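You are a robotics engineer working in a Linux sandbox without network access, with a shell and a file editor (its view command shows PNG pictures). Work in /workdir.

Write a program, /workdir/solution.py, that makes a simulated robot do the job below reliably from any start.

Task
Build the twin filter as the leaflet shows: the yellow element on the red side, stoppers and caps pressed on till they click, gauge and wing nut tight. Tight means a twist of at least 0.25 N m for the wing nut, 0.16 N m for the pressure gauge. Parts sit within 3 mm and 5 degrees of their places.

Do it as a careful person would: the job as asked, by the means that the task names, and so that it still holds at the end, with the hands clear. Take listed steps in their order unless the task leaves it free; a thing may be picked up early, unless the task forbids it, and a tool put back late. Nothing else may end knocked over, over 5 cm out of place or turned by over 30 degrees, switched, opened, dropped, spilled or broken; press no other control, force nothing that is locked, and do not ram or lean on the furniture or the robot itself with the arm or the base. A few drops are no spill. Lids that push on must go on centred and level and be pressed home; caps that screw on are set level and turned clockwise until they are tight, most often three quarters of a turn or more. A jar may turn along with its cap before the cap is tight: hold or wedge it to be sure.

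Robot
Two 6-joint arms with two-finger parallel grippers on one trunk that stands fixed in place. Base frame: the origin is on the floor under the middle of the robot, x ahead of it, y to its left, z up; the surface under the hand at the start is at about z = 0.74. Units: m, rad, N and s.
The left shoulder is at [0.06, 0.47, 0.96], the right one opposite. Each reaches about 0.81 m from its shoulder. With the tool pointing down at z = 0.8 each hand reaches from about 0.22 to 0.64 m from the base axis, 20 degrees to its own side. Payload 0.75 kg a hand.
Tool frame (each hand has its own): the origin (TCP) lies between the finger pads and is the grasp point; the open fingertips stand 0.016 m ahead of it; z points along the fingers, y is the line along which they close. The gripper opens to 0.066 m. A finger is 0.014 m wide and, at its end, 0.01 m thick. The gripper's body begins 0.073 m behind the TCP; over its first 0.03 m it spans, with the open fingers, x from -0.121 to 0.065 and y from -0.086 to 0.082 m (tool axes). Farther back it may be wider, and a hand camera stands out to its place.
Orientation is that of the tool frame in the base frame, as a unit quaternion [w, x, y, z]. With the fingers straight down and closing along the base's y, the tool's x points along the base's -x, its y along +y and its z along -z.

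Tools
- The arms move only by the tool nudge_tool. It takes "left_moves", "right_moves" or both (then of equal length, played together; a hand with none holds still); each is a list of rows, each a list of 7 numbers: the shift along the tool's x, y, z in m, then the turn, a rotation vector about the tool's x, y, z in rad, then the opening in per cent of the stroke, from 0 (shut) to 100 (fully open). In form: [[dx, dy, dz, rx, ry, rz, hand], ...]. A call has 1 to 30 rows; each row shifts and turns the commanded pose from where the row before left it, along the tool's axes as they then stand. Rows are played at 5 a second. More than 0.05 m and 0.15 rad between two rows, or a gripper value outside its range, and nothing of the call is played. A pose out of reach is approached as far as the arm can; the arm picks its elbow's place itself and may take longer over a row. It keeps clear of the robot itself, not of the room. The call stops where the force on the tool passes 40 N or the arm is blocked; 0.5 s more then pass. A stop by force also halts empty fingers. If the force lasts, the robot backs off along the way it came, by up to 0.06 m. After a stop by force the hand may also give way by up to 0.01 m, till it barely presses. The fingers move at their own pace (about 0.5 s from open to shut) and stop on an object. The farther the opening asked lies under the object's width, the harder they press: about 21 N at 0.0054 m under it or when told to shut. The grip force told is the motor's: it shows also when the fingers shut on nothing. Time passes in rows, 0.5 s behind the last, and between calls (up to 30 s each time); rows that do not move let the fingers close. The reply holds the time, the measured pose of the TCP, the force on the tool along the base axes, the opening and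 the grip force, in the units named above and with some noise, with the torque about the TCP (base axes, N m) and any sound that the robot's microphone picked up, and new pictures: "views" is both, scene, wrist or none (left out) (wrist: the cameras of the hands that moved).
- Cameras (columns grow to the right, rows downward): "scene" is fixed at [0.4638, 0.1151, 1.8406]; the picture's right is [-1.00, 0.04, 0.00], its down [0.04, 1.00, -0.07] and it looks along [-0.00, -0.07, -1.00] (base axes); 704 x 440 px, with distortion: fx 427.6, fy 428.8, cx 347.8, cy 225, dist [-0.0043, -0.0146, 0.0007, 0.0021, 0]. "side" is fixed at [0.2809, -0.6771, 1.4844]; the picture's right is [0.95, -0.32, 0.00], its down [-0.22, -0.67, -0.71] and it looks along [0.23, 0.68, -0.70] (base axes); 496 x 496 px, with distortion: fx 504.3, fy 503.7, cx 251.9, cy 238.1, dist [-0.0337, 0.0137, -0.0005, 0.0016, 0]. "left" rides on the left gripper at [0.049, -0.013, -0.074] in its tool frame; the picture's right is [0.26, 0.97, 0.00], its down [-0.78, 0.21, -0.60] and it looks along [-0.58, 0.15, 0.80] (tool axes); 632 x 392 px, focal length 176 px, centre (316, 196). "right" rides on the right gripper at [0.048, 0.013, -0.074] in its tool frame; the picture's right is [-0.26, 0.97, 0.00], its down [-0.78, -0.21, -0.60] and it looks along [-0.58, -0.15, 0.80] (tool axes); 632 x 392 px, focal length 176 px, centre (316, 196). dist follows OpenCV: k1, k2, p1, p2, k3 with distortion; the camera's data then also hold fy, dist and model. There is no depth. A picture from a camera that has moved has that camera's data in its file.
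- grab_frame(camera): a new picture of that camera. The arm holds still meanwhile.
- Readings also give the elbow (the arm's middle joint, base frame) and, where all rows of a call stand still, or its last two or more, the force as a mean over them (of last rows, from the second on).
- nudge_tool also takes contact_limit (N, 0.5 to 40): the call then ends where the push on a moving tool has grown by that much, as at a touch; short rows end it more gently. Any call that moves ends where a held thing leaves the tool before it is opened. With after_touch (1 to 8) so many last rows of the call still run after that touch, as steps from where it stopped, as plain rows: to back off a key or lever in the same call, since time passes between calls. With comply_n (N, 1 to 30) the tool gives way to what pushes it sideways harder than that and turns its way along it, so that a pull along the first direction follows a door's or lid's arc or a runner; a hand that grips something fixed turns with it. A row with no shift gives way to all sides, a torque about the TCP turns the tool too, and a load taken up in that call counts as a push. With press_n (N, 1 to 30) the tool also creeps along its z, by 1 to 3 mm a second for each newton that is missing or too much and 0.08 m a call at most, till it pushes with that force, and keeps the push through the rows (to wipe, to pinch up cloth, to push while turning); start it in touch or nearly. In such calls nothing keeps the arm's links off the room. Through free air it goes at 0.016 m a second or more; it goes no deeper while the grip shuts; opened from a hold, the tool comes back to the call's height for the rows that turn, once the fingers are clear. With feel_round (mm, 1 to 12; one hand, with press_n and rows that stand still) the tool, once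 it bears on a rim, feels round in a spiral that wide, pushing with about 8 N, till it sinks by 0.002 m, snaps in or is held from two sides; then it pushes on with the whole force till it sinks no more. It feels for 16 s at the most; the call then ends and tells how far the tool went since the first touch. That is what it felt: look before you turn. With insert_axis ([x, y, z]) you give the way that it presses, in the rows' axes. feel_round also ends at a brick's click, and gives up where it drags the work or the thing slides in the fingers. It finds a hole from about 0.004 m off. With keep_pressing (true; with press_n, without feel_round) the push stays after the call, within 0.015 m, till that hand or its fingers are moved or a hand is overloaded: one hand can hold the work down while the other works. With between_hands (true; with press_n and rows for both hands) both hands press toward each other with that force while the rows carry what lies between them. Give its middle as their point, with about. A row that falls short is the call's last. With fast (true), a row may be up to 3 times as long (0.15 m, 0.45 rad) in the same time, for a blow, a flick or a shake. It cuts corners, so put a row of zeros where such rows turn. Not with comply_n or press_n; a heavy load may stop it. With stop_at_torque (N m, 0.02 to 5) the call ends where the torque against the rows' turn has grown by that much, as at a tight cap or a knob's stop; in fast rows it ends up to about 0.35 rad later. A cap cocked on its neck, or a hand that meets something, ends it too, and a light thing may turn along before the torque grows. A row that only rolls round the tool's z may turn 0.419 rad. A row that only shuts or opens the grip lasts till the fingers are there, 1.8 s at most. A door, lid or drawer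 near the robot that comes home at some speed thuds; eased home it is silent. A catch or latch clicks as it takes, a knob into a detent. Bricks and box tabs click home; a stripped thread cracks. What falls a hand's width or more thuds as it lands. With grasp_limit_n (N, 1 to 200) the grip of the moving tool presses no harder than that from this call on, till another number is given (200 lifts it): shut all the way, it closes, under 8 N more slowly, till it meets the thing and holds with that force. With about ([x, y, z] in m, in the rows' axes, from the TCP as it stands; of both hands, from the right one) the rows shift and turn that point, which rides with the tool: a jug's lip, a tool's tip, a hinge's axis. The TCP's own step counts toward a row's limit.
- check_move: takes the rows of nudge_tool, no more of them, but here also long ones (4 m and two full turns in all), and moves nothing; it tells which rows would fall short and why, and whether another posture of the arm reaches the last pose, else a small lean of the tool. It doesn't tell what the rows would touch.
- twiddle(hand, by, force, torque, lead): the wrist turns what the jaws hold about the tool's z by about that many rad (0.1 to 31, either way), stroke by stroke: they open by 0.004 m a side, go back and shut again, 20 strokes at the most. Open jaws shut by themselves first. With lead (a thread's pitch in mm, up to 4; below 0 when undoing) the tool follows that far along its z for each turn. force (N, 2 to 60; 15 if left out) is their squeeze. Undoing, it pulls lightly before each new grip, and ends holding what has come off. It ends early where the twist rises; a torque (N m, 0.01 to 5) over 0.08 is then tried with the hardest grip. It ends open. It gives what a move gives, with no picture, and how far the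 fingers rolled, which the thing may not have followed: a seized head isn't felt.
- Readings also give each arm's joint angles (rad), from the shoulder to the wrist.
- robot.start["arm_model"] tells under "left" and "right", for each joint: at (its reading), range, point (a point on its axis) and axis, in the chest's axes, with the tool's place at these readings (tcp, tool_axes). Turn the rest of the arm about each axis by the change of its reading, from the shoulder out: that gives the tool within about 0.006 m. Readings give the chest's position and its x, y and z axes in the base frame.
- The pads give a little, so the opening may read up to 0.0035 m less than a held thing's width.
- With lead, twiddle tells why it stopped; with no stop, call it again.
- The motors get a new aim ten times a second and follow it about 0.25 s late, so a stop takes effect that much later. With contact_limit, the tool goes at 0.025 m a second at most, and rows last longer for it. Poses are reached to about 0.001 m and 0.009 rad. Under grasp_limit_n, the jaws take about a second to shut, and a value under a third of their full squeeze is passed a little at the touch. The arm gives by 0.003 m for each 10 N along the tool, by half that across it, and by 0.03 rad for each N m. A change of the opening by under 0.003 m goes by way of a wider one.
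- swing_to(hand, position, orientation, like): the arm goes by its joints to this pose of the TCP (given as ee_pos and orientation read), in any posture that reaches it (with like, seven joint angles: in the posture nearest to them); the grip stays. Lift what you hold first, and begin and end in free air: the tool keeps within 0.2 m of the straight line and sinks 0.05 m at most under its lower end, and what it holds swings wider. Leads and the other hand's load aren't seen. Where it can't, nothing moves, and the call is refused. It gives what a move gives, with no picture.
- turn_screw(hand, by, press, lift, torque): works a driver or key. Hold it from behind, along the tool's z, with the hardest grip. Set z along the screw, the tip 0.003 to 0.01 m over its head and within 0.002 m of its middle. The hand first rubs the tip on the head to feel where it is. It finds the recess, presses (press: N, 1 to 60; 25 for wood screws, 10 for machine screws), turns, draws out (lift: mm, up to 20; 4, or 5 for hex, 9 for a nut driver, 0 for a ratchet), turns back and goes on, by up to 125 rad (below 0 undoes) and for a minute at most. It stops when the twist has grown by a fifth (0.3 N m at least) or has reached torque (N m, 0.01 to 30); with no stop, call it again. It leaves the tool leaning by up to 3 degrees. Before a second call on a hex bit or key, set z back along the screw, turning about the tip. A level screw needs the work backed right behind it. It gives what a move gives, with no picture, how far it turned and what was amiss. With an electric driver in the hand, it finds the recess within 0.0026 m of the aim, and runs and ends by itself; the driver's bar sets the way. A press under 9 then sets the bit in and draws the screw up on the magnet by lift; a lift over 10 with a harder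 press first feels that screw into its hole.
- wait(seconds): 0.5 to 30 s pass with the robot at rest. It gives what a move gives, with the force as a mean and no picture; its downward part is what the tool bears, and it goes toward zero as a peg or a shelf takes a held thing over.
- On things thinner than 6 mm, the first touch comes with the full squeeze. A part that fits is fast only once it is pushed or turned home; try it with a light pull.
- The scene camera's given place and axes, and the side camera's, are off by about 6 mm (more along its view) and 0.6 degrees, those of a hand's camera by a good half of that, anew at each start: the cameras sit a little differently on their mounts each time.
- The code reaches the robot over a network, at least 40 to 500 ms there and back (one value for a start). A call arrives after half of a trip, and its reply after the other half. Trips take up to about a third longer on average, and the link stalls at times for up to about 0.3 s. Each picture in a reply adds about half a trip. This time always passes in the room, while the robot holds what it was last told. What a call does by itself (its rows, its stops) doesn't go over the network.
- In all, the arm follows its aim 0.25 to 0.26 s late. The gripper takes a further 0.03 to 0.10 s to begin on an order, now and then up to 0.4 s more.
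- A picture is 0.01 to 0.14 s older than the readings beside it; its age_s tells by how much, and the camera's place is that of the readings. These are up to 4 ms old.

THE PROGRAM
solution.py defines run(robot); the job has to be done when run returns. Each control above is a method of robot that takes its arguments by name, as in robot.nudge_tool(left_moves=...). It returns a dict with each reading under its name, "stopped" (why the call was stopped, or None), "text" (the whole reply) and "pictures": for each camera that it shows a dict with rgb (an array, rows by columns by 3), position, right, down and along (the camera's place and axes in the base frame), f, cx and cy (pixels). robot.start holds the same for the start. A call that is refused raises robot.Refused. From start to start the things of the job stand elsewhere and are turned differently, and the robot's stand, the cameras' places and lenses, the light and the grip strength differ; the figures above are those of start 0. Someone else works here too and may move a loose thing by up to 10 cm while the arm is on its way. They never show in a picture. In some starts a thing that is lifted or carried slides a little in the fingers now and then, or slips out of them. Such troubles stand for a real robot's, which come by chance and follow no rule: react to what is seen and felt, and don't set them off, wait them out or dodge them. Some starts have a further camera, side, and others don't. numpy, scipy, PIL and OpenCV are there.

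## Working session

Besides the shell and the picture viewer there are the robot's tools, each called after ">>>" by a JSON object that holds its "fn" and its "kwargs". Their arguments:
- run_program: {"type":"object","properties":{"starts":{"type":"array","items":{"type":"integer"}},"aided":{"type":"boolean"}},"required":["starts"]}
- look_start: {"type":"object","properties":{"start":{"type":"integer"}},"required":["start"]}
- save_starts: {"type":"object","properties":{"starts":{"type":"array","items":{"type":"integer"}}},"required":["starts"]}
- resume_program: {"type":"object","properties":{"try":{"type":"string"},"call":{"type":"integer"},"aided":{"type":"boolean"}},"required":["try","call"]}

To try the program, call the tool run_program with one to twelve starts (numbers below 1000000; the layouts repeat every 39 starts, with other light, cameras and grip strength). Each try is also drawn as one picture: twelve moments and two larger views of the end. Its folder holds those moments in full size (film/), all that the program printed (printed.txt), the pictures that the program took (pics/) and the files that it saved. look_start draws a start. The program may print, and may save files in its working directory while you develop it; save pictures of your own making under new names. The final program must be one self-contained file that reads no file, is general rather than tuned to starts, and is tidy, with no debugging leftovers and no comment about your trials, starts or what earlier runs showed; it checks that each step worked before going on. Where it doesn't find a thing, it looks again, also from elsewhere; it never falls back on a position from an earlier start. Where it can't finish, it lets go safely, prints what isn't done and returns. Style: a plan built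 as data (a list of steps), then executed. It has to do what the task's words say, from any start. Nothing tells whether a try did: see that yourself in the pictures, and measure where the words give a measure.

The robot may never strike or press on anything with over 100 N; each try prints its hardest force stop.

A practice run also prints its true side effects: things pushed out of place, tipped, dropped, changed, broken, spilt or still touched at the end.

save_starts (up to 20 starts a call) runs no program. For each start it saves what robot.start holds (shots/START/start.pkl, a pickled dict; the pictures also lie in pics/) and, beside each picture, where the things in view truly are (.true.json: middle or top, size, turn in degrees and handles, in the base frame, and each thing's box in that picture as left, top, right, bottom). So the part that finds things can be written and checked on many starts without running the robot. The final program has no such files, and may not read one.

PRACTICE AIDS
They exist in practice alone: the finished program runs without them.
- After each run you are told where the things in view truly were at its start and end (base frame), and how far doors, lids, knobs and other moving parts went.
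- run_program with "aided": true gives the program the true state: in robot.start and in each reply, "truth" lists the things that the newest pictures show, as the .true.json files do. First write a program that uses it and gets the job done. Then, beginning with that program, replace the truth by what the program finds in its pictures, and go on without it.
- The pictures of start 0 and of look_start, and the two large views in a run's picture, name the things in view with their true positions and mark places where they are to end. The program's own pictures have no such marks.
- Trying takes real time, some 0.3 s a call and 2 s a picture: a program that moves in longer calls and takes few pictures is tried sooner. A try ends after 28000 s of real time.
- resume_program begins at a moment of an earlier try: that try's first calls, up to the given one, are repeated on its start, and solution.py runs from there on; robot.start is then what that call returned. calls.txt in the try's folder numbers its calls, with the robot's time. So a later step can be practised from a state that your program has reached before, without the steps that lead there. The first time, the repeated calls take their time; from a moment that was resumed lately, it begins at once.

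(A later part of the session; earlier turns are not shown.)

```bash
cd /workdir; for m in A B C; do echo "== $m"; for s in 1 6 29 35 18; do grep -h "WIG $m" runs/015_start$s/log.txt | sed -E "s/^\[([0-9]+) [0-9]+s\] WIG . /$s:\1 /; s/piv /p/; s/ b / b/" ; done | awk '{printf "%s | ", $0; if (NR%2==0) print ""}'; echo; done
```

```text
== A
1:104 l l20 s5 e(-0.3,-0.8) 15.3 14.6 9.5 5.8 4.6 p-0 b1 | 1:148 l l20 s6 e(2.1,0.1) 14.8 13.0 7.3 4.0 4.0 p0 b1 | 
1:198 l l19 s7 e(-1.0,-1.5) 14.7 10.5 9.4 4.9 2.4 p0 b1 | 1:273 l l7 s8 e(-1.5,1.8) 16.7 10.6 7.3 5.8 5.1 p1 b1 | 
1:317 l l9 s8 e(1.7,-0.2) 14.4 11.6 9.4 5.1 4.5 p-0 b1 | 1:394 l l0 s8 e(-0.2,-1.4) 15.3 14.3 9.3 5.8 1.4 p-0 b0 | 
6:111 l l10 s8 e(0.3,0.3) 13.3 9.3 7.8 3.8 1.3 p-0 b1 | 6:157 l l13 s6 e(1.4,1.1) 15.6 13.8 10.2 5.0 1.3 p0 b1 | 
6:201 l l17 s5 e(0.5,-1.0) 16.0 12.0 10.8 5.9 1.8 p5 b1 | 6:264 l l32 s4 e(1.1,-0.9) 15.4 14.7 10.9 7.0 2.7 p2 b0 | 
6:305 l l39 s3 e(0.1,2.9) 16.2 10.5 9.3 3.2 0.6 p0 b0 | 6:356 l l38 s6 e(-2.6,2.6) 17.2 11.5 8.3 4.8 3.2 p6 b0 | 
29:142 l l40 s8 e(-0.8,0.4) 14.4 12.2 7.3 3.5 2.0 p-0 b1 | 29:183 l l38 s3 e(-0.1,-0.5) 15.5 12.4 8.4 4.7 2.9 p0 b1 | 
29:224 l l38 s3 e(0.6,2.2) 17.4 10.8 8.4 5.0 3.4 p-0 b0 | 29:257 l l38 s3 e(-0.7,-1.3) 14.2 12.7 9.3 4.2 4.3 p-0 b0 | 
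29:298 l l38 s3 e(1.5,0.4) 17.8 11.5 9.2 5.2 3.3 p-0 b0 | 29:339 l l38 s2 e(1.2,1.3) 17.1 11.6 10.1 4.3 3.3 p-0 b0 | 
35:105 r l20 s7 e(0.7,-1.1) 14.5 10.6 8.8 4.0 1.2 p0 b0 | 35:149 r l22 s6 e(-2.0,0.6) 16.7 13.4 8.3 3.4 1.0 p0 b1 | 
35:224 r l60 s7 e(0.1,1.1) 15.4 13.9 14.2 STUCK p1 b0 | 35:258 r l60 s6 e(-0.9,0.3) 13.3 13.7 13.4 STUCK p-1 b0 | 
35:310 r l77 s5 e(-0.6,-1.5) 15.9 13.0 12.2 10.0 11.4 STUCK p2 b1 | 35:363 r l79 s5 e(-0.5,-2.7) 15.7 16.3 14.9 STUCK p-4 b4 | 
18:102 l l10 s8 e(0.6,0.3) 18.0 18.1 STUCK p0 b1 | 18:261 l l1 s8 e(1.3,-1.0) 14.9 11.9 8.4 7.7 7.0 STUCK p-0 b0 | 
18:301 l l1 s8 e(1.3,0.6) 14.7 10.7 7.9 6.5 6.3 STUCK p0 b1 | 18:344 l l1 s8 e(1.3,0.1) 10.6 6.6 6.9 6.1 5.7 STUCK p-0 b1 | 
18:391 l l1 s8 e(0.6,0.2) 15.9 11.2 9.1 8.9 7.9 STUCK p0 b1 | 
== B
1:124 l l21 s6 e(1.0,-0.7) 15.9 11.5 9.0 5.7 4.5 p-0 b0 | 1:166 l l20 s6 e(0.3,-0.9) 14.5 10.8 9.5 4.9 3.7 p-0 b1 | 
1:210 l l19 s6 e(-2.4,-1.1) 14.8 10.9 10.9 4.7 3.3 p6 b1 | 1:289 l l7 s16 e(-0.8,1.2) 13.2 12.2 7.3 5.1 5.4 p2 b1 | 
1:327 l l9 s16 e(-2.6,0.1) 17.5 14.4 11.9 6.4 5.6 STUCK p9 b1 | 1:408 l l1 s16 e(1.2,-0.1) 14.8 12.3 9.3 5.8 1.8 p0 b0 | 
6:126 l l9 s14 e(0.2,-0.9) 13.0 10.0 6.4 4.1 -0.0 p-0 b0 | 6:172 l l13 s8 e(-1.3,-0.2) 15.8 10.7 9.0 5.0 0.2 p-1 b1 | 
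6:214 l l22 s4 e(0.2,0.8) 16.3 14.3 9.6 4.9 0.9 p1 b0 | 6:280 l l35 s3 e(0.8,1.3) 15.0 12.9 9.5 6.2 1.4 p0 b1 | 
6:325 l l39 s2 e(0.2,-1.6) 16.0 14.0 8.7 6.3 2.1 p2 b1 | 6:386 l l44 s9 e(-0.1,2.6) 17.8 13.6 11.2 7.1 0.4 p2 b0 | 
29:156 l l40 s9 e(-0.0,-0.1) 16.8 13.7 8.5 1.9 1.8 p0 b0 | 29:195 l l38 s4 e(1.8,1.0) 17.1 13.6 9.1 3.9 3.6 p0 b0 | 
29:236 l l39 s2 e(-0.4,3.3) 17.3 10.8 8.7 2.9 2.9 p0 b1 | 29:271 l l38 s2 e(0.5,-0.3) 14.8 10.5 8.6 4.8 4.2 p-1 b0 | 
29:314 l l39 s10 e(0.0,2.7) 17.9 15.8 13.9 STUCK p-0 b1 | 29:357 l l39 s9 e(1.0,3.7) 18.4 16.1 14.6 STUCK p-1 b0 | 
35:119 r l20 s6 e(-0.8,-0.9) 15.1 11.0 8.8 3.5 0.8 p0 b1 | 35:167 r l22 s8 e(-2.4,0.8) 14.4 13.3 12.3 10.0 10.0 STUCK p22 b1 | 
35:234 r l61 s6 e(-0.5,-0.1) 17.9 14.6 13.7 STUCK p-2 b1 | 35:276 r l61 s4 e(-0.8,-0.0) 16.4 14.9 13.7 STUCK p0 b2 | 
35:327 r l82 s5 e(-0.1,-0.9) 19.1 17.8 STUCK p-0 b3 | 35:379 r l73 s3 e(-0.5,-0.1) 18.5 16.1 14.6 STUCK p-8 b1 | 
18:122 l l10 s16 e(-2.6,-4.9) 5.8 7.3 7.5 8.5 8.8 STUCK p-0 b6 | 18:234 l l1 s16 e(2.8,-0.6) 14.7 11.0 9.2 7.3 8.0 STUCK p0 b0 | 
18:273 l l1 s16 e(0.9,-0.1) 15.1 11.6 9.5 7.2 6.9 STUCK p0 b1 | 18:311 l l1 s16 e(0.3,-0.9) 13.1 10.3 7.5 6.6 5.8 STUCK p0 b1 | 
18:362 l l1 s16 e(0.6,-0.8) 14.6 9.4 6.9 6.6 6.9 STUCK p-0 b1 | 18:405 l l1 s12 e(0.8,-1.0) 15.1 11.8 9.4 5.7 5.2 p-0 b1 | 

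== C
1:137 l l21 s8 e(-0.2,-0.7) 15.3 13.3 9.5 5.6 5.1 p0 b1 | 1:183 l l20 s8 e(-0.4,-0.7) 16.0 12.4 9.1 5.2 4.9 p1 b1 | 
1:248 l l13 s8 e(-0.4,0.5) 14.4 12.1 10.2 9.2 7.9 STUCK p17 b1 | 1:302 l l9 s8 e(-0.6,-2.3) 15.0 12.2 7.1 4.5 5.1 p0 b1 | 
1:429 l l0 s8 e(0.0,-0.9) 15.3 14.2 8.3 4.3 0.8 p-0 b1 | 6:146 l l8 s8 e(0.3,0.7) 16.2 14.0 12.3 7.5 2.4 p4 b1 | 
6:188 l l12 s8 e(-2.0,-2.7) 18.5 16.2 14.6 STUCK p3 b0 | 6:233 l l23 s8 e(-2.8,0.2) 19.9 14.5 5.8 7.2 4.2 p10 b1 | 
6:288 l l34 s8 e(-0.5,1.4) 18.7 14.4 15.3 STUCK p4 b0 | 6:341 l l41 s8 e(-1.2,0.8) 17.7 16.4 14.6 STUCK p-3 b0 | 
29:170 l l40 s8 e(-1.5,1.9) 15.2 11.6 12.9 STUCK p2 b1 | 29:209 l l39 s8 e(-0.3,0.1) 14.2 15.1 15.6 STUCK p0 b1 | 
29:246 l l39 s8 e(0.8,-0.1) 16.6 16.3 16.1 STUCK p-0 b0 | 29:283 l l39 s8 e(-1.8,0.8) 14.9 16.2 13.6 STUCK p0 b0 | 
29:324 l l40 s8 e(-1.6,2.0) 17.2 15.4 15.7 STUCK p1 b0 | 29:365 l l40 s8 e(-0.8,-0.4) 15.0 13.1 13.9 STUCK p13 b1 | 
35:137 r l20 s8 e(0.8,0.2) 14.8 14.2 15.6 STUCK p2 b1 | 35:198 r l44 s8 e(-1.0,1.3) 16.6 14.8 10.9 11.1 STUCK p16 b1 | 
35:250 r l59 s5 e(-0.7,0.7) 16.8 14.5 14.4 STUCK p1 b1 | 35:292 r l76 s8 e(0.0,5.8) 21.8 STUCK p3 b1 | 
35:345 r l77 s4 e(-0.8,-0.6) 19.8 16.8 16.2 STUCK p3 b6 | 35:409 r l66 s8 e(-0.1,-0.9) 16.6 14.0 14.6 STUCK p-0 b1 | 
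18:246 l l1 s8 e(1.6,-0.6) 14.8 10.8 9.6 8.2 7.7 STUCK p0 b0 | 18:288 l l1 s8 e(0.5,0.3) 14.5 12.1 7.9 6.2 6.2 STUCK p0 b1 | 
18:322 l l1 s8 e(-0.2,-1.4) 13.9 9.1 6.8 6.8 6.8 STUCK p0 b0 | 18:377 l l1 s8 e(-0.4,-2.2) 15.3 10.3 7.5 7.0 7.0 STUCK p0 b0 | 
18:418 l l2 s8 e(2.4,-0.4) 15.7 13.8 9.6 6.8 5.4 p-0 b0 | 
```

```bash
cd /workdir && ls && wc -l src/*.py && ls dev tmp | head -100 && ls runs | tail -20
```

```text
dev
pics
runs
shots
solution.py
src
start0
tmp
   100 src/a_geometry.py
   114 src/b_shapes.py
   271 src/c_arm.py
   259 src/d_fitting.py
   196 src/e_parts.py
   220 src/ee_finding.py
   127 src/f_space.py
    62 src/g_calibration.py
   111 src/h_grasps.py
   253 src/i_cell.py
   344 src/j_handling.py
   157 src/k_planning.py
   181 src/l_job.py
  2395 total
dev:
__pycache__
ba.py
build.py
common.py
crops.py
data.py
desc.py
ed.py
lg.sh
names.py
pics.py
probe1.py
probe2.py
probe3.py
probe4.py
probe5.py
rig.py
rig2.py
rig3.py
scr.py
stock.py
stub.py
view.py
x0.py

tmp:
a.png
arms8.pkl
b.png
base0.py
base1.pkl
base1.py
base2.pkl
base2.py
brd.py
brd2.py
built.py
c.png
cal1.py
cal2.py
cal3.py
close.py
col.py
col2.py
colours.pkl
crop.py
dbg.py
det.py
det2.py
det3.py
e1.py
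e2.py
e3.py
e4.py
e5.py
edge.pkl
fake.py
feas.py
feas.txt
feas2.py
fing.py
fing2.py
fing3.py
fix0.pkl
fix1.pkl
fix10.pkl
fix11.pkl
fix12.pkl
fix13.pkl
fix14.pkl
fix15.pkl
fix16.pkl
fix17.pkl
fix18.pkl
fix19.pkl
fix2.pkl
fix20.pkl
fix21.pkl
fix22.pkl
fix23.pkl
fix24.pkl
fix25.pkl
fix26.pkl
fix27.pkl
fix28.pkl
fix29.pkl
fix3.pkl
fix30.pkl
fix31.pkl
fix32.pkl
fix33.pkl
fix34.pkl
fix35.pkl
fix36.pkl
fix37.pkl
fix38.pkl
fix4.pkl
fix5.pkl
fix6.pkl
013_start18
013_start2
013_start24
013_start27
013_start29
013_start35
013_start37
013_start9
014_start1
014_start14
014_start16
014_start20
014_start25
014_start29
014_start6
015_start1
015_start18
015_start29
015_start35
015_start6
```

```bash
cd /workdir && cat src/j_handling.py
```

```text
from i_cell import *  #dev


# ---------------------------------------------------------------- handling one part

SNUG, SLIPPED = spread((1.2, 0.6, 1.2), (0.7, 0.8, 0.7)), spread((4, 0.6, 4), (1.2, 10, 1.2))
NOTCH = 2.5 * DEG


def push(tool, held, force):
    """The wrench at the TCP that presses a held part down."""
    return np.r_[-UP * force, np.cross(tool[:3, :3] @ held[:3, 3], -UP * force)]


class Hand:
    """Picks parts up with one arm, puts them down and fits them, watching with the hand's camera."""

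    def __init__(self, cell, arm):
        self.cell, self.arm = cell, arm
        self.say = cell.robot.say  #dev

    def reach(self, pose):
        self.cell.go(self.arm, self.arm.solve(pose))

    # ---- picking up

    def choose_grasp(self, part, wanted, stay):
        """The cheapest grasp, given what each grip and lean will cost later; with stay, one near the hand."""
        part.pose = levelled(part.kind, part.pose)
        tools = part.pose @ approach_table(part.kind)
        costs = rate_picks(self.cell.space(self.arm), part.kind, part.pose) + wanted[..., None]
        costs += 2 * stay * np.linalg.norm(tools[..., :3, :3] - self.arm.pose[:3, :3], axis=(-1, -2))
        if not np.isfinite(costs.min()):
            raise Trouble(f"the {part.kind.name} offers no grasp")
        best = np.unravel_index(costs.argmin(), costs.shape)
        self.say('  grasp', best[0], 'lean %.0f az %d cost %.1f' % (LEANS[best[1]] / DEG, best[2], costs[best]))  #dev
        return part.kind.grips[best[0]], tools[best], inverse(grasp_table(part.kind)[best])

    def sight(self, part):
        """Fits a loose part in a new picture and checks those near it; gives how far that moved it."""
        cell, shape, before = self.cell, part.kind.shape, part.middle
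        picture = cell.look(self.arm)
        views, close = cell.views([picture], shape, part.pose), part.cov + spread((1.2, 1.2, 0.3), (0.2, 0.2, 0.1))
        wide = close + spread((4, 4, 2), (5, 5, 0.1 if part.kind.round and math.sin(tilt(part.pose)) < 0.3 else 5))
        fit, jumped = track(views, shape, part.pose, close, wide)
        self.say('  sight %.2f %d sur %.0f' % (fit.score, fit.count, fit.surprise), jumped, tw(offset(part.pose, fit.pose)))  #dev
        if fit.score < 0.35 or fit.surprise > 35:
            cell.parts.remove(part)
            raise Lost(f"the {part.kind.name} is not where it was")
        part.pose, part.cov = fit.pose, fit.cov + spread(0.4, 0.15)
        part.pose = cell.grounded(part)
        if shape in (CAP_SHAPE, STOPPER_SHAPE):
            other = locate(views, shape, upended(shape, fit.pose), spread(1, 2), 2, 500)
            self.say('  upended %.2f %d merits %.1f %.1f' % (other.score, other.count, fit.merit(), other.merit()))  #dev
            if other.merit() > 1.15 * fit.merit() + 0.3:
                part.pose = other.pose
                raise Trouble(f"the {part.kind.name} lies the other way up")
        cell.check(picture, [near for near in cell.loose() if near is not part and norm(near.middle - before) < 0.2])
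        return norm(part.middle - before)

    def approach(self, part, wanted):
        """Brings the open hand just over the part, till two looks agree on where that is."""
        arm = self.arm
        for look in range(5):
            grip, tool, held = self.choose_grasp(part, wanted, stay=look > 0)
            arm.jaws = gape(grip)
            over = part.top - apply(tool, PAD)[2] + 6 * MM
            stands = [shifted(tool, UP * (over + rise * MM)) for rise in ((7,) if look else (40, 28, 16))]
            joints = arm.solve(np.array(stands))
            usable = (arm.room(joints) > 0) & (self.cell.space(arm).clearance(joints, arm.jaws) > 3 * MM)
            self.reach(stands[usable.argmax() if usable.any() else -1])
            if self.sight(part) < 3 * MM and look:
                grip, tool, held = self.choose_grasp(part, wanted, stay=True)
                arm.jaws = gape(grip)
                self.reach(shifted(tool, UP * (over + 3 * MM)))
                arm.settle(shifted(tool, UP * (over + 3 * MM)), 1.5 * MM, PAD, 3)
                return grip, tool, held, over
        raise Lost(f"the {part.kind.name} does not keep still")

    def sink_to(self, tool):
        """Goes down to a pose close by, making up for the joints' friction."""
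        for sink, allowed in ((-2, -math.inf), (0, 0.8), (1.5, 0.8), (3, 2), (5, 3), (7, 4)):
            self.arm.glide(shifted(tool, -UP * sink * MM), free=False)
            if self.arm.pose[2, 3] - tool[2, 3] < allowed * MM:
                self.say('  at grasp', sink, tw(offset(tool, self.arm.pose)))  #dev
                return
        self.say('  short of grasp', tw(offset(tool, self.arm.pose)))  #dev
        raise Lost(f"the {self.arm.side} fingers met something")

    def take_hold(self, part, grip, tool, held):
        """Goes to the grasp from close by and shuts the jaws on the part."""
        arm = self.arm
        self.sink_to(tool)
        miss = inverse(arm.pose) @ tool
        arm.grip(0, grasp_limit_n=200)
        arm.stay(2)
        self.say('  gripped %.1f force %.1f' % (arm.opening * 1e3, arm.reply[arm.side + '_grasp_force']))  #dev
        if not -5 < arm.opening / MM - grip.width < 2:
            arm.grip(gape(grip))
            raise Lost(f"the jaws did not close on the {part.kind.name}")
        self.cell.handled.add(part.kind)
        in_plane = offset(frame(PAD), miss @ frame(PAD)) * (1, 0, 1, 0, 1, 0)
        arm.part, arm.held = part, nudged(frame(PAD), in_plane) @ frame(-PAD) @ held
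        arm.grasp = arm.held

    def pick(self, part, wanted):
        grip, tool, held, over = self.approach(part, wanted)
        self.take_hold(part, grip, tool, held)
        self.arm.lift(over + 15 * MM)
        self.see_held(self.cell.look(self.arm))

    def see_held(self, picture):
        """Fits the held part in the picture, as it may have slid in the fingers."""
        arm, about_pad = self.arm, lever(self.arm.grasp[:3, 3] - PAD)
        close, wide = (turned_cov(arm.pose, about_pad @ cov @ about_pad.T) for cov in (SNUG, SLIPPED))
        fit, slid = track([picture], arm.part.kind.shape, arm.pose @ arm.grasp, close, wide)
        self.say('  held %.2f %d' % (fit.score, fit.count), slid and 'SLID', tw(offset(arm.grasp, inverse(arm.pose) @ fit.pose)), 'op %.1f' % (arm.opening * 1e3))  #dev
        if fit.score < 0.33 or not self.holds():
            raise Lost(f"the {arm.part.kind.name} does not sit in the fingers as it should")
        arm.held = inverse(arm.pose) @ fit.pose
        if slid:
            arm.grasp = arm.held

    def holds(self):
        return self.arm.part is not None and self.arm.opening > 3 * MM

    def topple(self, part):
        """Tips a yoke that stands on its edge over with a rising push, to the side where there is more room."""
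        cell, arm = self.cell, self.arm
        grip, tool, _, _ = self.approach(part, np.zeros((len(part.kind.grips), len(LEANS))))
        cell.parts.remove(part)
        ends = [shifted(tool, way * 0.045 * tool[:3, 1]) for way in (-1, 1)]
        lying = [apply(shifted(part.pose, way * 0.02 * tool[:3, 1]), YOKE.shape.points + UP * 3 * MM) for way in (-1, 1)]
        rooms = (cell.space(arm).clearance(arm.solve(np.array(ends)), STROKE).clip(None, 5 * MM)
                 + [gap_to(cell.bodies(), points).clip(None, 5 * MM).mean() / 2 for points in lying])
        self.sink_to(tool)
        push_over = (ends[rooms.argmax()] - tool)[:3, 3]
        for share, rise in ((0.55, 0), (1, 12)):
            arm.glide(shifted(tool, share * push_over + UP * rise * MM), pitch=5 * MM, free=False)
        arm.lift(0.04)

    # ---- setting down

    def goal(self, seat, height):
        """The tool pose that holds the part at that height over the seat."""
        now = self.arm.pose @ self.arm.held
        axes = rot(turn_between(now[:3, 2], seat[:3, 2])) @ now[:3, :3]
        if self.arm.part.kind is YOKE:
            axes = max((seat[:3, :3], seat[:3, :3] @ rot_z(math.pi)), key=lambda way: way[:, 0] @ now[:3, 0])
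        return frame(seat[:3, 3] + UP * height, axes) @ inverse(self.arm.held)

    def height(self, seat):
        return (self.arm.pose @ self.arm.held)[2, 3] - seat[2, 3]

    def lower(self, seat, start, end):
        """Lowers the part in small steps till it is held up; gives the height it got to."""
        for aim in np.r_[np.arange(start, end + MM, -3 * MM), end]:
            self.arm.glide(self.goal(seat, aim), free=False)
            self.log(seat, 'to %.0f' % (aim * 1e3))  #dev
            if self.height(seat) > aim + 5.5 * MM:
                break
        return self.height(seat)

    def let_go(self):
        """Eases off and opens the jaws; the part stays where it was held."""
        arm = self.arm
        arm.sense = np.zeros(6)
        arm.follow([arm.joints], wrench=push(arm.pose, arm.held, 2))
        arm.part.pose, arm.part.cov = arm.pose @ arm.held, spread(2, 1)
        arm.part = None
        arm.grip(arm.opening + 11 * MM)

    def withdraw(self, part):
        self.arm.lift(part.top - apply(self.arm.pose, PAD)[2] + 0.02)

    def placings(self, place):
        """The tool poses that would set the held part down at this place, and their costs."""
        arm = self.arm
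        return rate_placings(self.cell.space(arm), arm.part.kind, place, inverse(arm.held), arm.opening, 0.01)

    def put_down(self, place, watch=True):
        """Sets the held part on the table at this place."""
        part, (tools, costs) = self.arm.part, self.placings(place)
        if not np.isfinite(costs.min()):
            raise Trouble(f"the {part.kind.name} cannot be set down there as it is held")
        self.reach(shifted(tools[costs.argmin()], UP * 0.02))
        if watch:
            self.see_held(self.cell.look(self.arm))
        self.arm.glide(self.goal(place, 10 * MM))
        self.lower(place, 5 * MM, -4 * MM)
        self.let_go()
        part.pose, part.cov = shifted(place, (part.pose - place)[:3, 3] * (1, 1, 0)), spread((3, 3, 0.5), (0.5, 0.5, 2))
        self.withdraw(part)

    # ---- fitting on the base

    def see_seat(self, step):
        """Looks at the held part and at what it goes on; gives the seat's pose."""
        cell, picture = self.cell, self.cell.look(self.arm)
        self.see_held(picture)
        base = cell.see_base(self.arm, picture)
        seat = base @ step.seat
        for below in cell.parts:
            if below.kind is step.onto and below.step and below.step.place[0] == step.place[0]:
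                pose, shape = base @ below.on_base, below.kind.shape
                fit = locate(cell.views([picture], shape, pose), shape, pose, spread((1, 1, 0.7), (0.8, 0.8, 0.1)), tries=400)
                self.say('  onto %.2f %d' % (fit.score, fit.count), tw(offset(seat, fit.pose @ inverse(pose) @ seat)))  #dev
                if fit.score > 0.35:
                    seat = fit.pose @ inverse(pose) @ seat
        return seat

    def bring(self, step):
        """Carries the held part to just over its seat."""
        arm, space = self.arm, self.cell.space(self.arm)
        for slack in (2 * MM, 5 * MM):
            tools, costs = rate_fittings(space, step, self.cell.base, inverse(arm.held), arm.opening, slack)
            if np.isfinite(costs.min()):
                return self.reach(shifted(tools[costs.argmin()], UP * (step.mouths[0] + 12) * MM))
        raise Trouble(f"the {step.kind.name} cannot be fitted as it is held")

    def line_up(self, step, height, aside):
        """Centres the part at that height over its seat, shifted aside; gives that shifted seat."""
        for look in range(7):
            seat = shifted(self.see_seat(step), aside)
            miss = offset(self.arm.pose @ self.arm.held, self.goal(seat, height) @ self.arm.held)
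            self.log(seat, 'hover')  #dev
            sideways = norm(miss[:2]) + 0.5 * step.kind.shape.reach * abs(miss[5])
            if (look and sideways < (0.5 + 0.1 * look) * MM and abs(miss[2]) < 3 * MM) or look == 6:
                return seat
            self.arm.glide(self.goal(seat, height + 2 * MM * (sideways > 2 * MM)))

    def insert(self, step):
        """Brings the part down to where it rests by itself; where it catches, lifts it and tries again."""
        for index, mouth in enumerate(step.mouths):
            last = index == len(step.mouths) - 1
            floor = step.rest if last else max(step.mouths[index + 1] + 6, mouth - 20)
            for attempt in range(7):
                aside = rot_z(2.4 * attempt)[:, 0] * 0.45 * MM * math.sqrt(max(0, attempt - 1))
                seat = self.line_up(step, (mouth + 4) * MM, aside)
                height = self.lower(seat, mouth * MM, (floor - 4 * last) * MM) / MM
                if height < min(floor + 4, (floor + mouth) / 2):
                    break
                self.say('  STUCK')  #dev
                self.arm.glide(self.goal(seat, (mouth + 5) * MM), free=False)
            else:
                raise Trouble(f"the {step.kind.name} does not go on")
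        return seat

    def clicked(self):
        """Whether the last sound of a catch was that of its taking hold."""
        sounds = [sound for sound in self.arm.heard if any(word in sound for word in ("snap", "click", "pop"))]
        return bool(sounds) and "pop" not in sounds[-1]

    def press(self, seat):
        """Presses harder and harder till the part clicks."""
        arm, tool = self.arm, self.goal(seat, self.height(seat))
        for force in range(6, 25, 3):
            arm.follow([arm.solve(tool)], wrench=push(tool, arm.held, force))
            self.log(seat, 'F %d' % force)  #dev
            if self.clicked():
                return
        raise Trouble(f"the {arm.part.kind.name} does not click")

    def leave_on(self, step, seat, height=0.0):
        """Lets go of the part as one that is on the base."""
        part = self.arm.part
        yaw = heading((inverse(seat) @ self.arm.pose @ self.arm.held)[:3, 0])
        part.step, part.on_base = step, step.seat @ frame(UP * height, rot_z(yaw))
        self.let_go()
        self.cell.move_base(self.cell.base)

    def inspect(self, part):
        """Looks whether a part that was let go sits in its place; if not, it counts as loose again."""
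        cell, shape, picture = self.cell, part.kind.shape, self.cell.look(self.arm)
        pose, yaw = cell.see_base(self.arm, picture) @ part.on_base, 0.1 if part.kind.round else 3
        fit, off = track(cell.views([picture], shape, pose), shape, pose, spread(1, (1, 1, yaw)), spread((3, 3, 6), (9, 9, yaw)))
        miss = inverse(pose) @ fit.pose
        self.say('  inspect %.2f %d' % (fit.score, fit.count), off, tw(offset(pose, fit.pose)))  #dev
        askew = tilt(miss) > (12 if part.kind is RING else 7) * DEG
        if fit.score < 0.3 or askew or norm(apply(miss, shape.middle) - shape.middle) > 4.5 * MM:
            part.step, part.done, part.pose, part.cov = None, False, fit.pose, fit.cov + spread(1, 1)
            raise Lost(f"the {part.kind.name} does not sit in its place")

    # ---- screwing

    def arc(self, step, seat):
        """Joint waypoints, a notch apart, that turn the held part clockwise as far as the arm is free to."""
        arm, turnings = self.arm, frames(np.zeros(3), turns(2, -np.arange(1, 73) * NOTCH))
        path = arm.solve(seat @ turnings @ inverse(seat) @ self.goal(seat, self.height(seat)))
        gaps, rooms = self.cell.space(arm).clearance(path, arm.opening), arm.room(path)
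        smooth = np.abs(np.diff(path, axis=0, prepend=path[:1])).max(1) < 0.15
        free = smooth & (gaps > min(step.berth * MM, gaps[0]) - MM) & (rooms > min(0, rooms[0]) - 0.01)
        return path[np.cumprod(free).astype(bool)]

    def stroke(self, step, seat, twist):
        """Turns the held part as far as it can or till it takes that twist; gives the angle and whether it did.

        The joints' friction shows in the twist that is read, the more the more the tool leans.
        """
        arm, path, high = self.arm, self.arc(step, seat), self.height(seat) > 2.5 * MM
        friction, done, hard = 0.08 + 0.25 * math.sin(tilt(arm.pose)), 0, 0
        while hard < 2 and done < len(path):
            notches = 1 if hard else 2 if done and arm.part.twist > 0.6 * twist else 12 if high else 4
            arm.follow(path[done:done + notches][::-2][::-1], wrench=push(arm.pose, arm.held, 4))
            done, arm.part.twist = min(done + notches, len(path)), arm.twist - friction
            hard = hard + 1 if arm.part.twist > twist else 0
            self.log(seat, 'turn %d tq %.2f' % (round(done * NOTCH / DEG), arm.twist))  #dev
        return done * NOTCH, hard == 2

    def regrasps(self, part):
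        """The grasps on a part on the base that allow a stroke: (cost, grip, tool in the part's frame, run)."""
        arm, space, found = self.arm, self.cell.space(self.arm, [part], alone=True), []
        for grip, table in zip(part.kind.grips, grasp_table(part.kind)):
            tools = frames(np.zeros(3), turns(2, AZIMUTHS)) @ table[:, :1]
            costs = grip.cost + rate_stands(space, part.pose @ tools, gape(grip), (2 * MM,), part.step.berth)
            runs = stroke_runs(arm, part.pose @ tools, costs)
            costs = np.where(runs > 0, costs - 1.9 * runs + 0.7 * np.abs(tools[..., 2, 2] - arm.pose[2, 2]), np.inf)
            costs[:, (np.abs(np.sin(AZIMUTHS)) > 0.1) & (not part.kind.round)] = np.inf
            best = np.unravel_index(costs.argmin(), costs.shape)
            found.append((costs[best], grip, tools[best], runs[best]))
        return found

    def regrasp(self, part, grip, tool):
        """Takes hold of a part on the base anew; gives its seat, or None if it turns out to point another way."""
        cell, arm, shape = self.cell, self.arm, part.kind.shape
        arm.jaws = gape(grip) if part.kind.round else STROKE
        arm.stay(2)
        cell.go(arm, arm.solve(shifted(part.pose @ tool, UP * 2 * MM)), close=3 * MM)
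        picture = cell.look(arm)
        base = cell.see_base(arm, picture)
        pose, doubt = base @ part.on_base, spread((0.5, 0.5, 1.5), (0.3, 0.3, 0.1 if part.kind.round else 8))
        views, yaws = cell.views([picture], shape, pose), [0] if part.kind.round else np.arange(-4, 4) * math.pi / 8
        fit = max((locate(views, shape, pose @ frame(axes=rot_z(yaw)), doubt, 2, 500) for yaw in yaws), key=Fit.merit)
        self.say('  part %.2f' % fit.score, tw(offset(pose, fit.pose)), 'h %.1f' % ((inverse(base @ part.step.seat) @ fit.pose)[2, 3] * 1e3))  #dev
        if fit.score < 0.3:
            cell.parts.remove(part)
            raise Lost(f"the {part.kind.name} has left its place")
        change = offset(pose, fit.pose) * (0, 0, 1, 0, 0, 1)
        part.on_base = nudged(part.on_base, change)
        cell.move_base(cell.base)
        if abs(change[5]) > 30 * DEG:
            return None
        self.take_hold(part, grip, base @ part.on_base @ tool, inverse(tool))
        return base @ part.step.seat
```

```bash
cd /workdir && cat src/c_arm.py && cat dev/probe5.py
```

```text
from b_shapes import *  #dev


# ---------------------------------------------------------------- the arms

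SHOULDER = np.array([0.06, 0.47, 0.0])
UPPER_ARM = np.array([0.0596, 0.0, 0.3])
FOREARM = 0.3
HAND = 0.1997
STROKE = 0.066
JOINT_LOW = np.array([-2.9, -1.7, 0.42, -2.9, 0.1, -2.97])
JOINT_HIGH = np.array([2.9, 1.17, 2.95, 2.9, 2.14, 2.97])
STIFFNESS = np.array([43.0, 265.0, 227.0, 10.0, 37.0, 10.4])
LINK_WEIGHTS = (7.8, 10.9, 11.3)
ROW_SHIFT, ROW_TURN, MOST_ROWS = 0.045, 0.14, 30


class Trouble(Exception):
    """A step did not go as planned; it may be tried again."""


class Lost(Trouble):
    """Things may no longer be where they were thought to be."""


def turns(axis, angles):
    """A stack of rotations about one of the coordinate axes."""
    cos, sin = np.cos(angles), np.sin(angles)
    a, b = (axis + 1) % 3, (axis + 2) % 3
    stack = np.zeros(np.shape(angles) + (3, 3))
    stack[..., axis, axis] = 1
    stack[..., a, a], stack[..., a, b], stack[..., b, a], stack[..., b, b] = cos, -sin, sin, cos
    return stack


def frames(origins, axes):
    origins = np.asarray(origins, float)
    stack = np.zeros(np.broadcast_shapes(origins.shape[:-1], axes.shape[:-2]) + (4, 4))
    stack[..., :3, :3], stack[..., :3, 3], stack[..., 3, 3] = axes, origins, 1
    return stack


def pointing(azimuth, lean):
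    """Tool axes for fingers that point down, leaning towards the azimuth, and close level."""
    return turns(2, azimuth) @ np.diag([-1.0, 1.0, -1.0]) @ turns(1, -np.asarray(lean, float))


class Linkage:
    """The geometry of one arm. Joint vectors and poses may come in stacks."""

    def __init__(self, root):
        self.root, self.shoulder = root, root[:3, 3]

    def links(self, joints):
        """Elbow, wrist, tool pose and the six joint axes."""
        link, axes = self.root[:3, :3], []
        for index, axis in enumerate((2, 1, 1, 2, 1, 2)):
            link = link @ turns(axis, joints[..., index])
            axes.append(link[..., axis])
            if index == 1:
                elbow = self.shoulder + link @ UPPER_ARM
        wrist = elbow + FOREARM * axes[3]
        return elbow, wrist, frames(wrist + HAND * axes[5], link), np.stack(axes, -2)

    def forward(self, joints):
        return self.links(joints)[2]

    def inverse(self, poses):
        """Joint angles for tool poses, elbow up; a wrist out of reach gives a straight elbow."""
        poses = inverse(self.root) @ poses
        x, y, z = np.moveaxis(poses[..., :3, 3] - HAND * poses[..., :3, 2], -1, 0)
        upper, kink = norm(UPPER_ARM), math.atan2(UPPER_ARM[0], UPPER_ARM[2])
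        bend = np.arccos(((x * x + y * y + z * z - upper ** 2 - FOREARM ** 2) / (2 * upper * FOREARM)).clip(-1, 1))
        waist = np.arctan2(y, x)
        lift = np.arctan2(np.hypot(x, y), z) - np.arctan2(FOREARM * np.sin(bend), upper + FOREARM * np.cos(bend))
        rest = np.swapaxes(turns(2, waist) @ turns(1, lift + bend), -1, -2) @ poses[..., :3, :3]
        return np.stack([waist, lift - kink, bend + kink, np.arctan2(rest[..., 1, 2], rest[..., 0, 2]),
                         np.arccos(rest[..., 2, 2].clip(-1, 1)), np.arctan2(rest[..., 2, 1], -rest[..., 2, 0])], -1)

    def jacobian(self, joints):
        """The tool's twist for each joint's turn, one joint a column."""
        elbow, wrist, tool, axes = self.links(joints)
        pivots = np.array([self.shoulder, self.shoulder, elbow, wrist, wrist, wrist])
        return np.c_[np.cross(axes, tool[:3, 3] - pivots), axes].T

    def burden(self, joints):
        """The torque of the arm's own weight on each joint."""
        elbow, wrist, tool, axes = self.links(joints)
        pivots = np.array([self.shoulder, self.shoulder, elbow, wrist, wrist, wrist])
        centres = (0.24 * self.shoulder + 0.76 * elbow, (elbow + wrist) / 2, apply(tool, (-0.01, 0, -0.11)))
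        torque = np.zeros(6)
        for centre, weight, carriers in zip(centres, LINK_WEIGHTS, (2, 3, 6)):
            torque[:carriers] -= weight * np.cross(axes, centre - pivots)[:carriers, 2]
        return torque


class Play:
    """Learns how far each joint's command has to lead the joint, for sag and for friction.

    The lead is: drift + sag * load + sense * (friction + growth * |load|). A Kalman filter keeps
    these terms, and with them the error of the commanded pose, which the robot does not tell.
    """

    def __init__(self):
        drift, sag = [0, 0, 5e-3, 0, 0, 0], [0, -0.5, -0.5, -0.1, -0.1, 0]
        friction, growth = [3.5e-3, 12e-3, 4e-3, 3.5e-3, 4.5e-3, 3.5e-3], [0, 0.25, 0.3, 0.1, 0.1, 0]
        self.terms = np.r_[drift, sag, friction, growth]
        doubt = np.r_[[0.002] * 3, [0.01] * 3, [3e-3] * 6, [0.2] * 6, 1e-3, 4e-3, 3e-3, [1.5e-3] * 3, [0.1] * 6]
        self.cov = np.diag(doubt ** 2)

    @staticmethod
    def basis(load, sense):
        return np.hstack([np.eye(6), np.diag(load), np.diag(sense), np.diag(sense * np.abs(load))])

    def lead(self, load, sense):
        return self.basis(load, sense) @ self.terms

    def forget_command(self):
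        self.cov[:6], self.cov[:, :6] = 0, 0
        self.cov[:6, :6] = spread(5, 1)

    def sure(self):
        return np.trace(self.cov[:3, :3]) < (6 * MM) ** 2

    def learn(self, lead, load, sense, travel, jacobian):
        """Takes in the lead seen after a free move; gives the twist by which the command is off."""
        self.cov[6:12, 6:12] += np.eye(6) * 3e-3 ** 2 * min(1.0, 0.02 + norm(travel))
        basis = self.basis(load, sense)
        rows = np.hstack([-np.linalg.inv(jacobian), basis])
        scatter = np.where(np.abs(travel) > 2e-3, 2e-3, 6e-3)
        gain = self.cov @ rows.T @ np.linalg.inv(rows @ self.cov @ rows.T + np.diag(scatter ** 2))
        change = gain @ (lead - basis @ self.terms)
        self.cov -= gain @ rows @ self.cov
        self.terms += change[6:]
        return change[:6]


class Arm:
    """Moves one arm along joint paths. Joints and poses are the true ones: readings plus offsets."""

    def __init__(self, robot, side):
        self.robot, self.side = robot, side
        sign = 1 if side == "left" else -1
        self.linkage = self.nominal = Linkage(frame(np.round(robot.start["chest position"], 2) + SHOULDER * (1, sign, 1)))
        self.signs = np.array([-sign, 1, 1, -sign, 1, -sign])
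        right, down = np.array([0.256 * sign, 0.9667, 0]), np.array([-0.7757, 0.2056 * sign, -0.5966])
        axes = Rotation.from_matrix(np.array([right, down, np.cross(right, down)]).T).as_matrix()
        self.mount = frame((0.0486, -0.013 * sign, -0.074), axes)
        self.offsets, self.sense, self.play = np.zeros(6), np.zeros(6), Play()
        self.jaws, self.heard = STROKE, []
        self.part = self.held = self.grasp = None
        self.take(robot.start)
        self.command = self.nominal.forward(self.read)

    def take(self, reply):
        self.reply = reply
        self.read = np.array(reply[self.side + "_joint angles"])[[0, 1, 3, 4, 5, 6]] * self.signs
        self.opening, self.twist = reply[self.side + "_opening"], reply[self.side + "_ft_torque"][2]
        self.heard += [line for line in reply["text"].lower().splitlines() if line.startswith("heard")]

    @property
    def joints(self):
        return self.read + self.offsets

    @property
    def pose(self):
        return self.linkage.forward(self.joints)

    def solve(self, poses):
        return self.linkage.inverse(poses)

    def room(self, joints):
        """How far the joints are from the nearest end of their ranges; below 0 out of reach."""
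        read = joints - self.offsets
        return np.minimum(np.minimum(read - JOINT_LOW, JOINT_HIGH - read).min(-1), joints[..., 2] - JOINT_LOW[2])

    def aim(self, joints, sense):
        """The joint command under which the arm comes to rest at these joints."""
        return joints - self.offsets + self.play.lead(self.linkage.burden(joints) / STIFFNESS, sense)

    def lag(self):
        """How far each joint stands behind its command, beyond its play."""
        return self.nominal.inverse(self.command) - self.aim(self.joints, self.sense)

    def send(self, aims, views="none", **options):
        """Plays joint commands as rows of tool moves; a stop ends them with Trouble."""
        poses, last = [], self.command
        for goal in self.nominal.forward(np.array(aims)):
            twist = offset(last, goal)
            count = math.ceil(max(norm(twist[:3]) / ROW_SHIFT, norm(twist[3:]) / ROW_TURN, 1e-3))
            poses += [nudged(last, twist * (index + 1) / count) for index in range(count)]
            last = goal
        while poses:
            batch, poses = [self.command] + poses[:MOST_ROWS], poses[MOST_ROWS:]
            steps = [inverse(start) @ end for start, end in zip(batch, batch[1:])]
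            rows = [np.r_[step[:3, 3], rotvec(step[:3, :3]), 100 * self.jaws / STROKE].tolist() for step in steps]
            try:
                self.take(self.robot.nudge_tool(**{self.side + "_moves": rows}, views=views, **options))
            except self.robot.Refused as refusal:
                raise Trouble(f"the {self.side} arm refused a move: {refusal}") from refusal
            self.command = batch[-1]
            if "out of reach" in self.reply["text"] and not self.reply["stopped"]:
                self.command = self.nominal.forward(self.aim(self.joints, self.sense))
                self.play.forget_command()
            if self.reply["stopped"]:
                self.command, self.sense = self.nominal.forward(self.read), np.zeros(6)
                self.play.forget_command()
                raise Lost(f"the {self.side} arm was stopped: {self.reply['stopped']}")

    def follow(self, path, wrench=None, free=True, **options):
        """Goes through the joint waypoints, taking up each joint's play before it turns back.

        A wrench (force and torque about the TCP) is what the tool is to exert meanwhile.
        """
        start = here = self.joints
        aims = []
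        for index, goal in enumerate(path):
            moved = np.abs(goal - here) > 1e-3
            sense = np.where(moved, np.sign(goal - here), self.sense)
            if index == 0 and norm(sense - self.sense) > 0 and len(path) > 1:
                aims.append(self.aim(here, sense))
            self.sense, here = sense, np.where(moved, goal, here)
            aims.append(self.aim(goal, sense))
            if wrench is not None:
                aims[-1] += self.linkage.jacobian(goal).T @ wrench / STIFFNESS
        self.send(aims + aims[-1:] * 2, **options)
        if free and wrench is None and (np.abs(self.lag()).max() < 0.06 or not self.play.sure()):
            aimed, reach = self.nominal.inverse(self.command), self.command[:3, 3] - self.nominal.shoulder
            twist = self.play.learn(aimed - self.read, self.linkage.burden(self.joints) / STIFFNESS, self.sense,
                                    self.joints - start, lever(-reach) @ self.nominal.jacobian(aimed))
            self.command = nudged(self.command, lever(reach) @ twist)

    def line(self, goal, pitch=0.01, start=None):
        """Joint waypoints for a straight move of the tool."""
        start = self.pose if start is None else start
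        twist = offset(start, goal)
        count = math.ceil(max(norm(twist[:3]), 0.15 * norm(twist[3:]), 1e-6) / pitch)
        return self.solve(np.array([nudged(start, twist * (index + 1) / count) for index in range(count)]))

    def glide(self, goal, pitch=0.01, **options):
        path = self.line(goal, pitch)
        if self.room(path).min() < -0.06:
            raise Trouble(f"the {self.side} arm cannot reach that far")
        self.follow(path, **options)

    def lift(self, rise):
        """Goes straight up, as far as the arm can; a shoulder that sticks is asked again."""
        goal = shifted(self.pose, UP * rise)
        for _ in range(3):
            path = self.line(goal)
            path = path[np.cumprod(self.room(path) > min(-0.03, self.room(self.joints))).astype(bool)]
            if len(path):
                self.follow(path)
            if self.pose[2, 3] > goal[2, 3] - 8 * MM:
                return

    def settle(self, goal, within=0.8 * MM, point=(0, 0, 0), tries=6):
        """Corrects the pose till that point of the tool is where it should be; gives the miss."""
        for attempt in range(tries + 1):
            miss = norm(apply(goal, point) - apply(self.pose, point))
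            if attempt == tries or (miss < within and norm(offset(self.pose, goal)[3:]) < 0.6 * DEG):
                return miss
            self.glide(goal)

    def stay(self, rows=1, **options):
        self.send([self.nominal.inverse(self.command)] * rows, **options)

    def grip(self, width, **options):
        """Opens or shuts the jaws where the arm stands and waits till they are there."""
        self.jaws = min(max(width, 0.0), STROKE)
        self.stay(3, **options)
"""ring wiggle probe"""
import rig3,os
from rig3 import *
import l_job
N=int(os.getcwd().split('start')[-1]) if 'start' in os.getcwd() else 0
STEP=PLAN[3+N%2];CYC=18
def wiggle(hand,seat,h0,h1,mode):
    arm=hand.arm;amp,pitch={'A':(4,.5),'B':(8,1),'C':(4,.5)}[mode];n=max(2,round(abs(h1-h0)/pitch));lean=math.sin(tilt(arm.pose))
    if h1>h0: n=max(2,n//2)
    goals=np.array([hand.goal(seat,h*MM) for h in np.linspace(h0,h1,n+1)[1:]])
    if mode!='C': amp=min(amp,3/max(lean,.1))
    def turned(T,a): return T@frame(axes=rot_z(a)) if mode!='C' else seat@frame(axes=rot_z(a))@inverse(seat)@T
    rolls=np.linspace(-1,1,9)*amp*DEG;gaps=hand.cell.space(arm).clearance(arm.solve(np.array([turned(goals[-1],a) for a in rolls])),arm.opening)
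    free=rolls[gaps>=min(gaps[4],2.5*MM)-.5*MM];ends=(free.min(),free.max())
    arm.follow(arm.solve(np.array([turned(T,ends[i%2]*(i<n-1)) for i,T in enumerate(goals)])),free=False)
    return (ends[1]-ends[0])/DEG
def fit(job,hand,step):
    cell,arm,P=job.cell,hand.arm,job.cell.robot;rng=np.random.default_rng(N+job.cycles);part=arm.part;fresh=True
    while job.cycles<CYC:
        mode='ABC'[job.cycles%3];size=(0,1.2,0,1.8,0.6,1.2)[job.cycles//3];job.cycles+=1
        if fresh: hand.bring(step);seat=hand.line_up(step,43*MM,np.zeros(3));hand.lower(seat,39*MM,22*MM)
        aside=rot_z(rng.uniform(0,6.3))[:,0]*size*MM
        seat=hand.line_up(step,20*MM,aside);true=shifted(seat,-aside);held=arm.held.copy();b0=cell.base.copy();out=[];h=hand.height(seat)/MM;errs=[]
        for aim in (16,12,9,5,0):
            span=wiggle(hand,seat,h,aim,mode);h=aim;out.append('%.1f'%(hand.height(seat)/MM));errs.append(arm.pose[:3,:3].T@((arm.pose@arm.held-true)[:3,3]*(1e3,1e3,0)))
            if hand.height(seat)/MM>aim+(3.5 if aim==9 else 5.5): out.append('STUCK');break
        wiggle(hand,seat,hand.height(seat)/MM,22,mode)
        pic=cell.look(arm);hand.see_held(pic);cell.see_base(arm,pic);piv=offset(held,arm.held)[4]/DEG
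        P.say('WIG',mode,arm.side[0],'l%.0f'%(180-tilt(arm.pose)/DEG),'s%.0f'%span,'e(%.1f,%.1f)'%tuple(errs[0][:2]),*out,'piv %.0f'%piv,'b %.0f'%(norm((cell.base-b0)[:3,3])*1e3))
        fresh=norm(turn_between((arm.pose@arm.held)[:3,2],UP))>5*DEG
        if fresh: arm.lift(.04)
    arm.lift(.04)
def main(robot):
    Job.cycles=0;Job.fit=fit;Job.left_to_do=lambda job:[STEP] if job.cycles<CYC else []
    rig3.main(robot)
```

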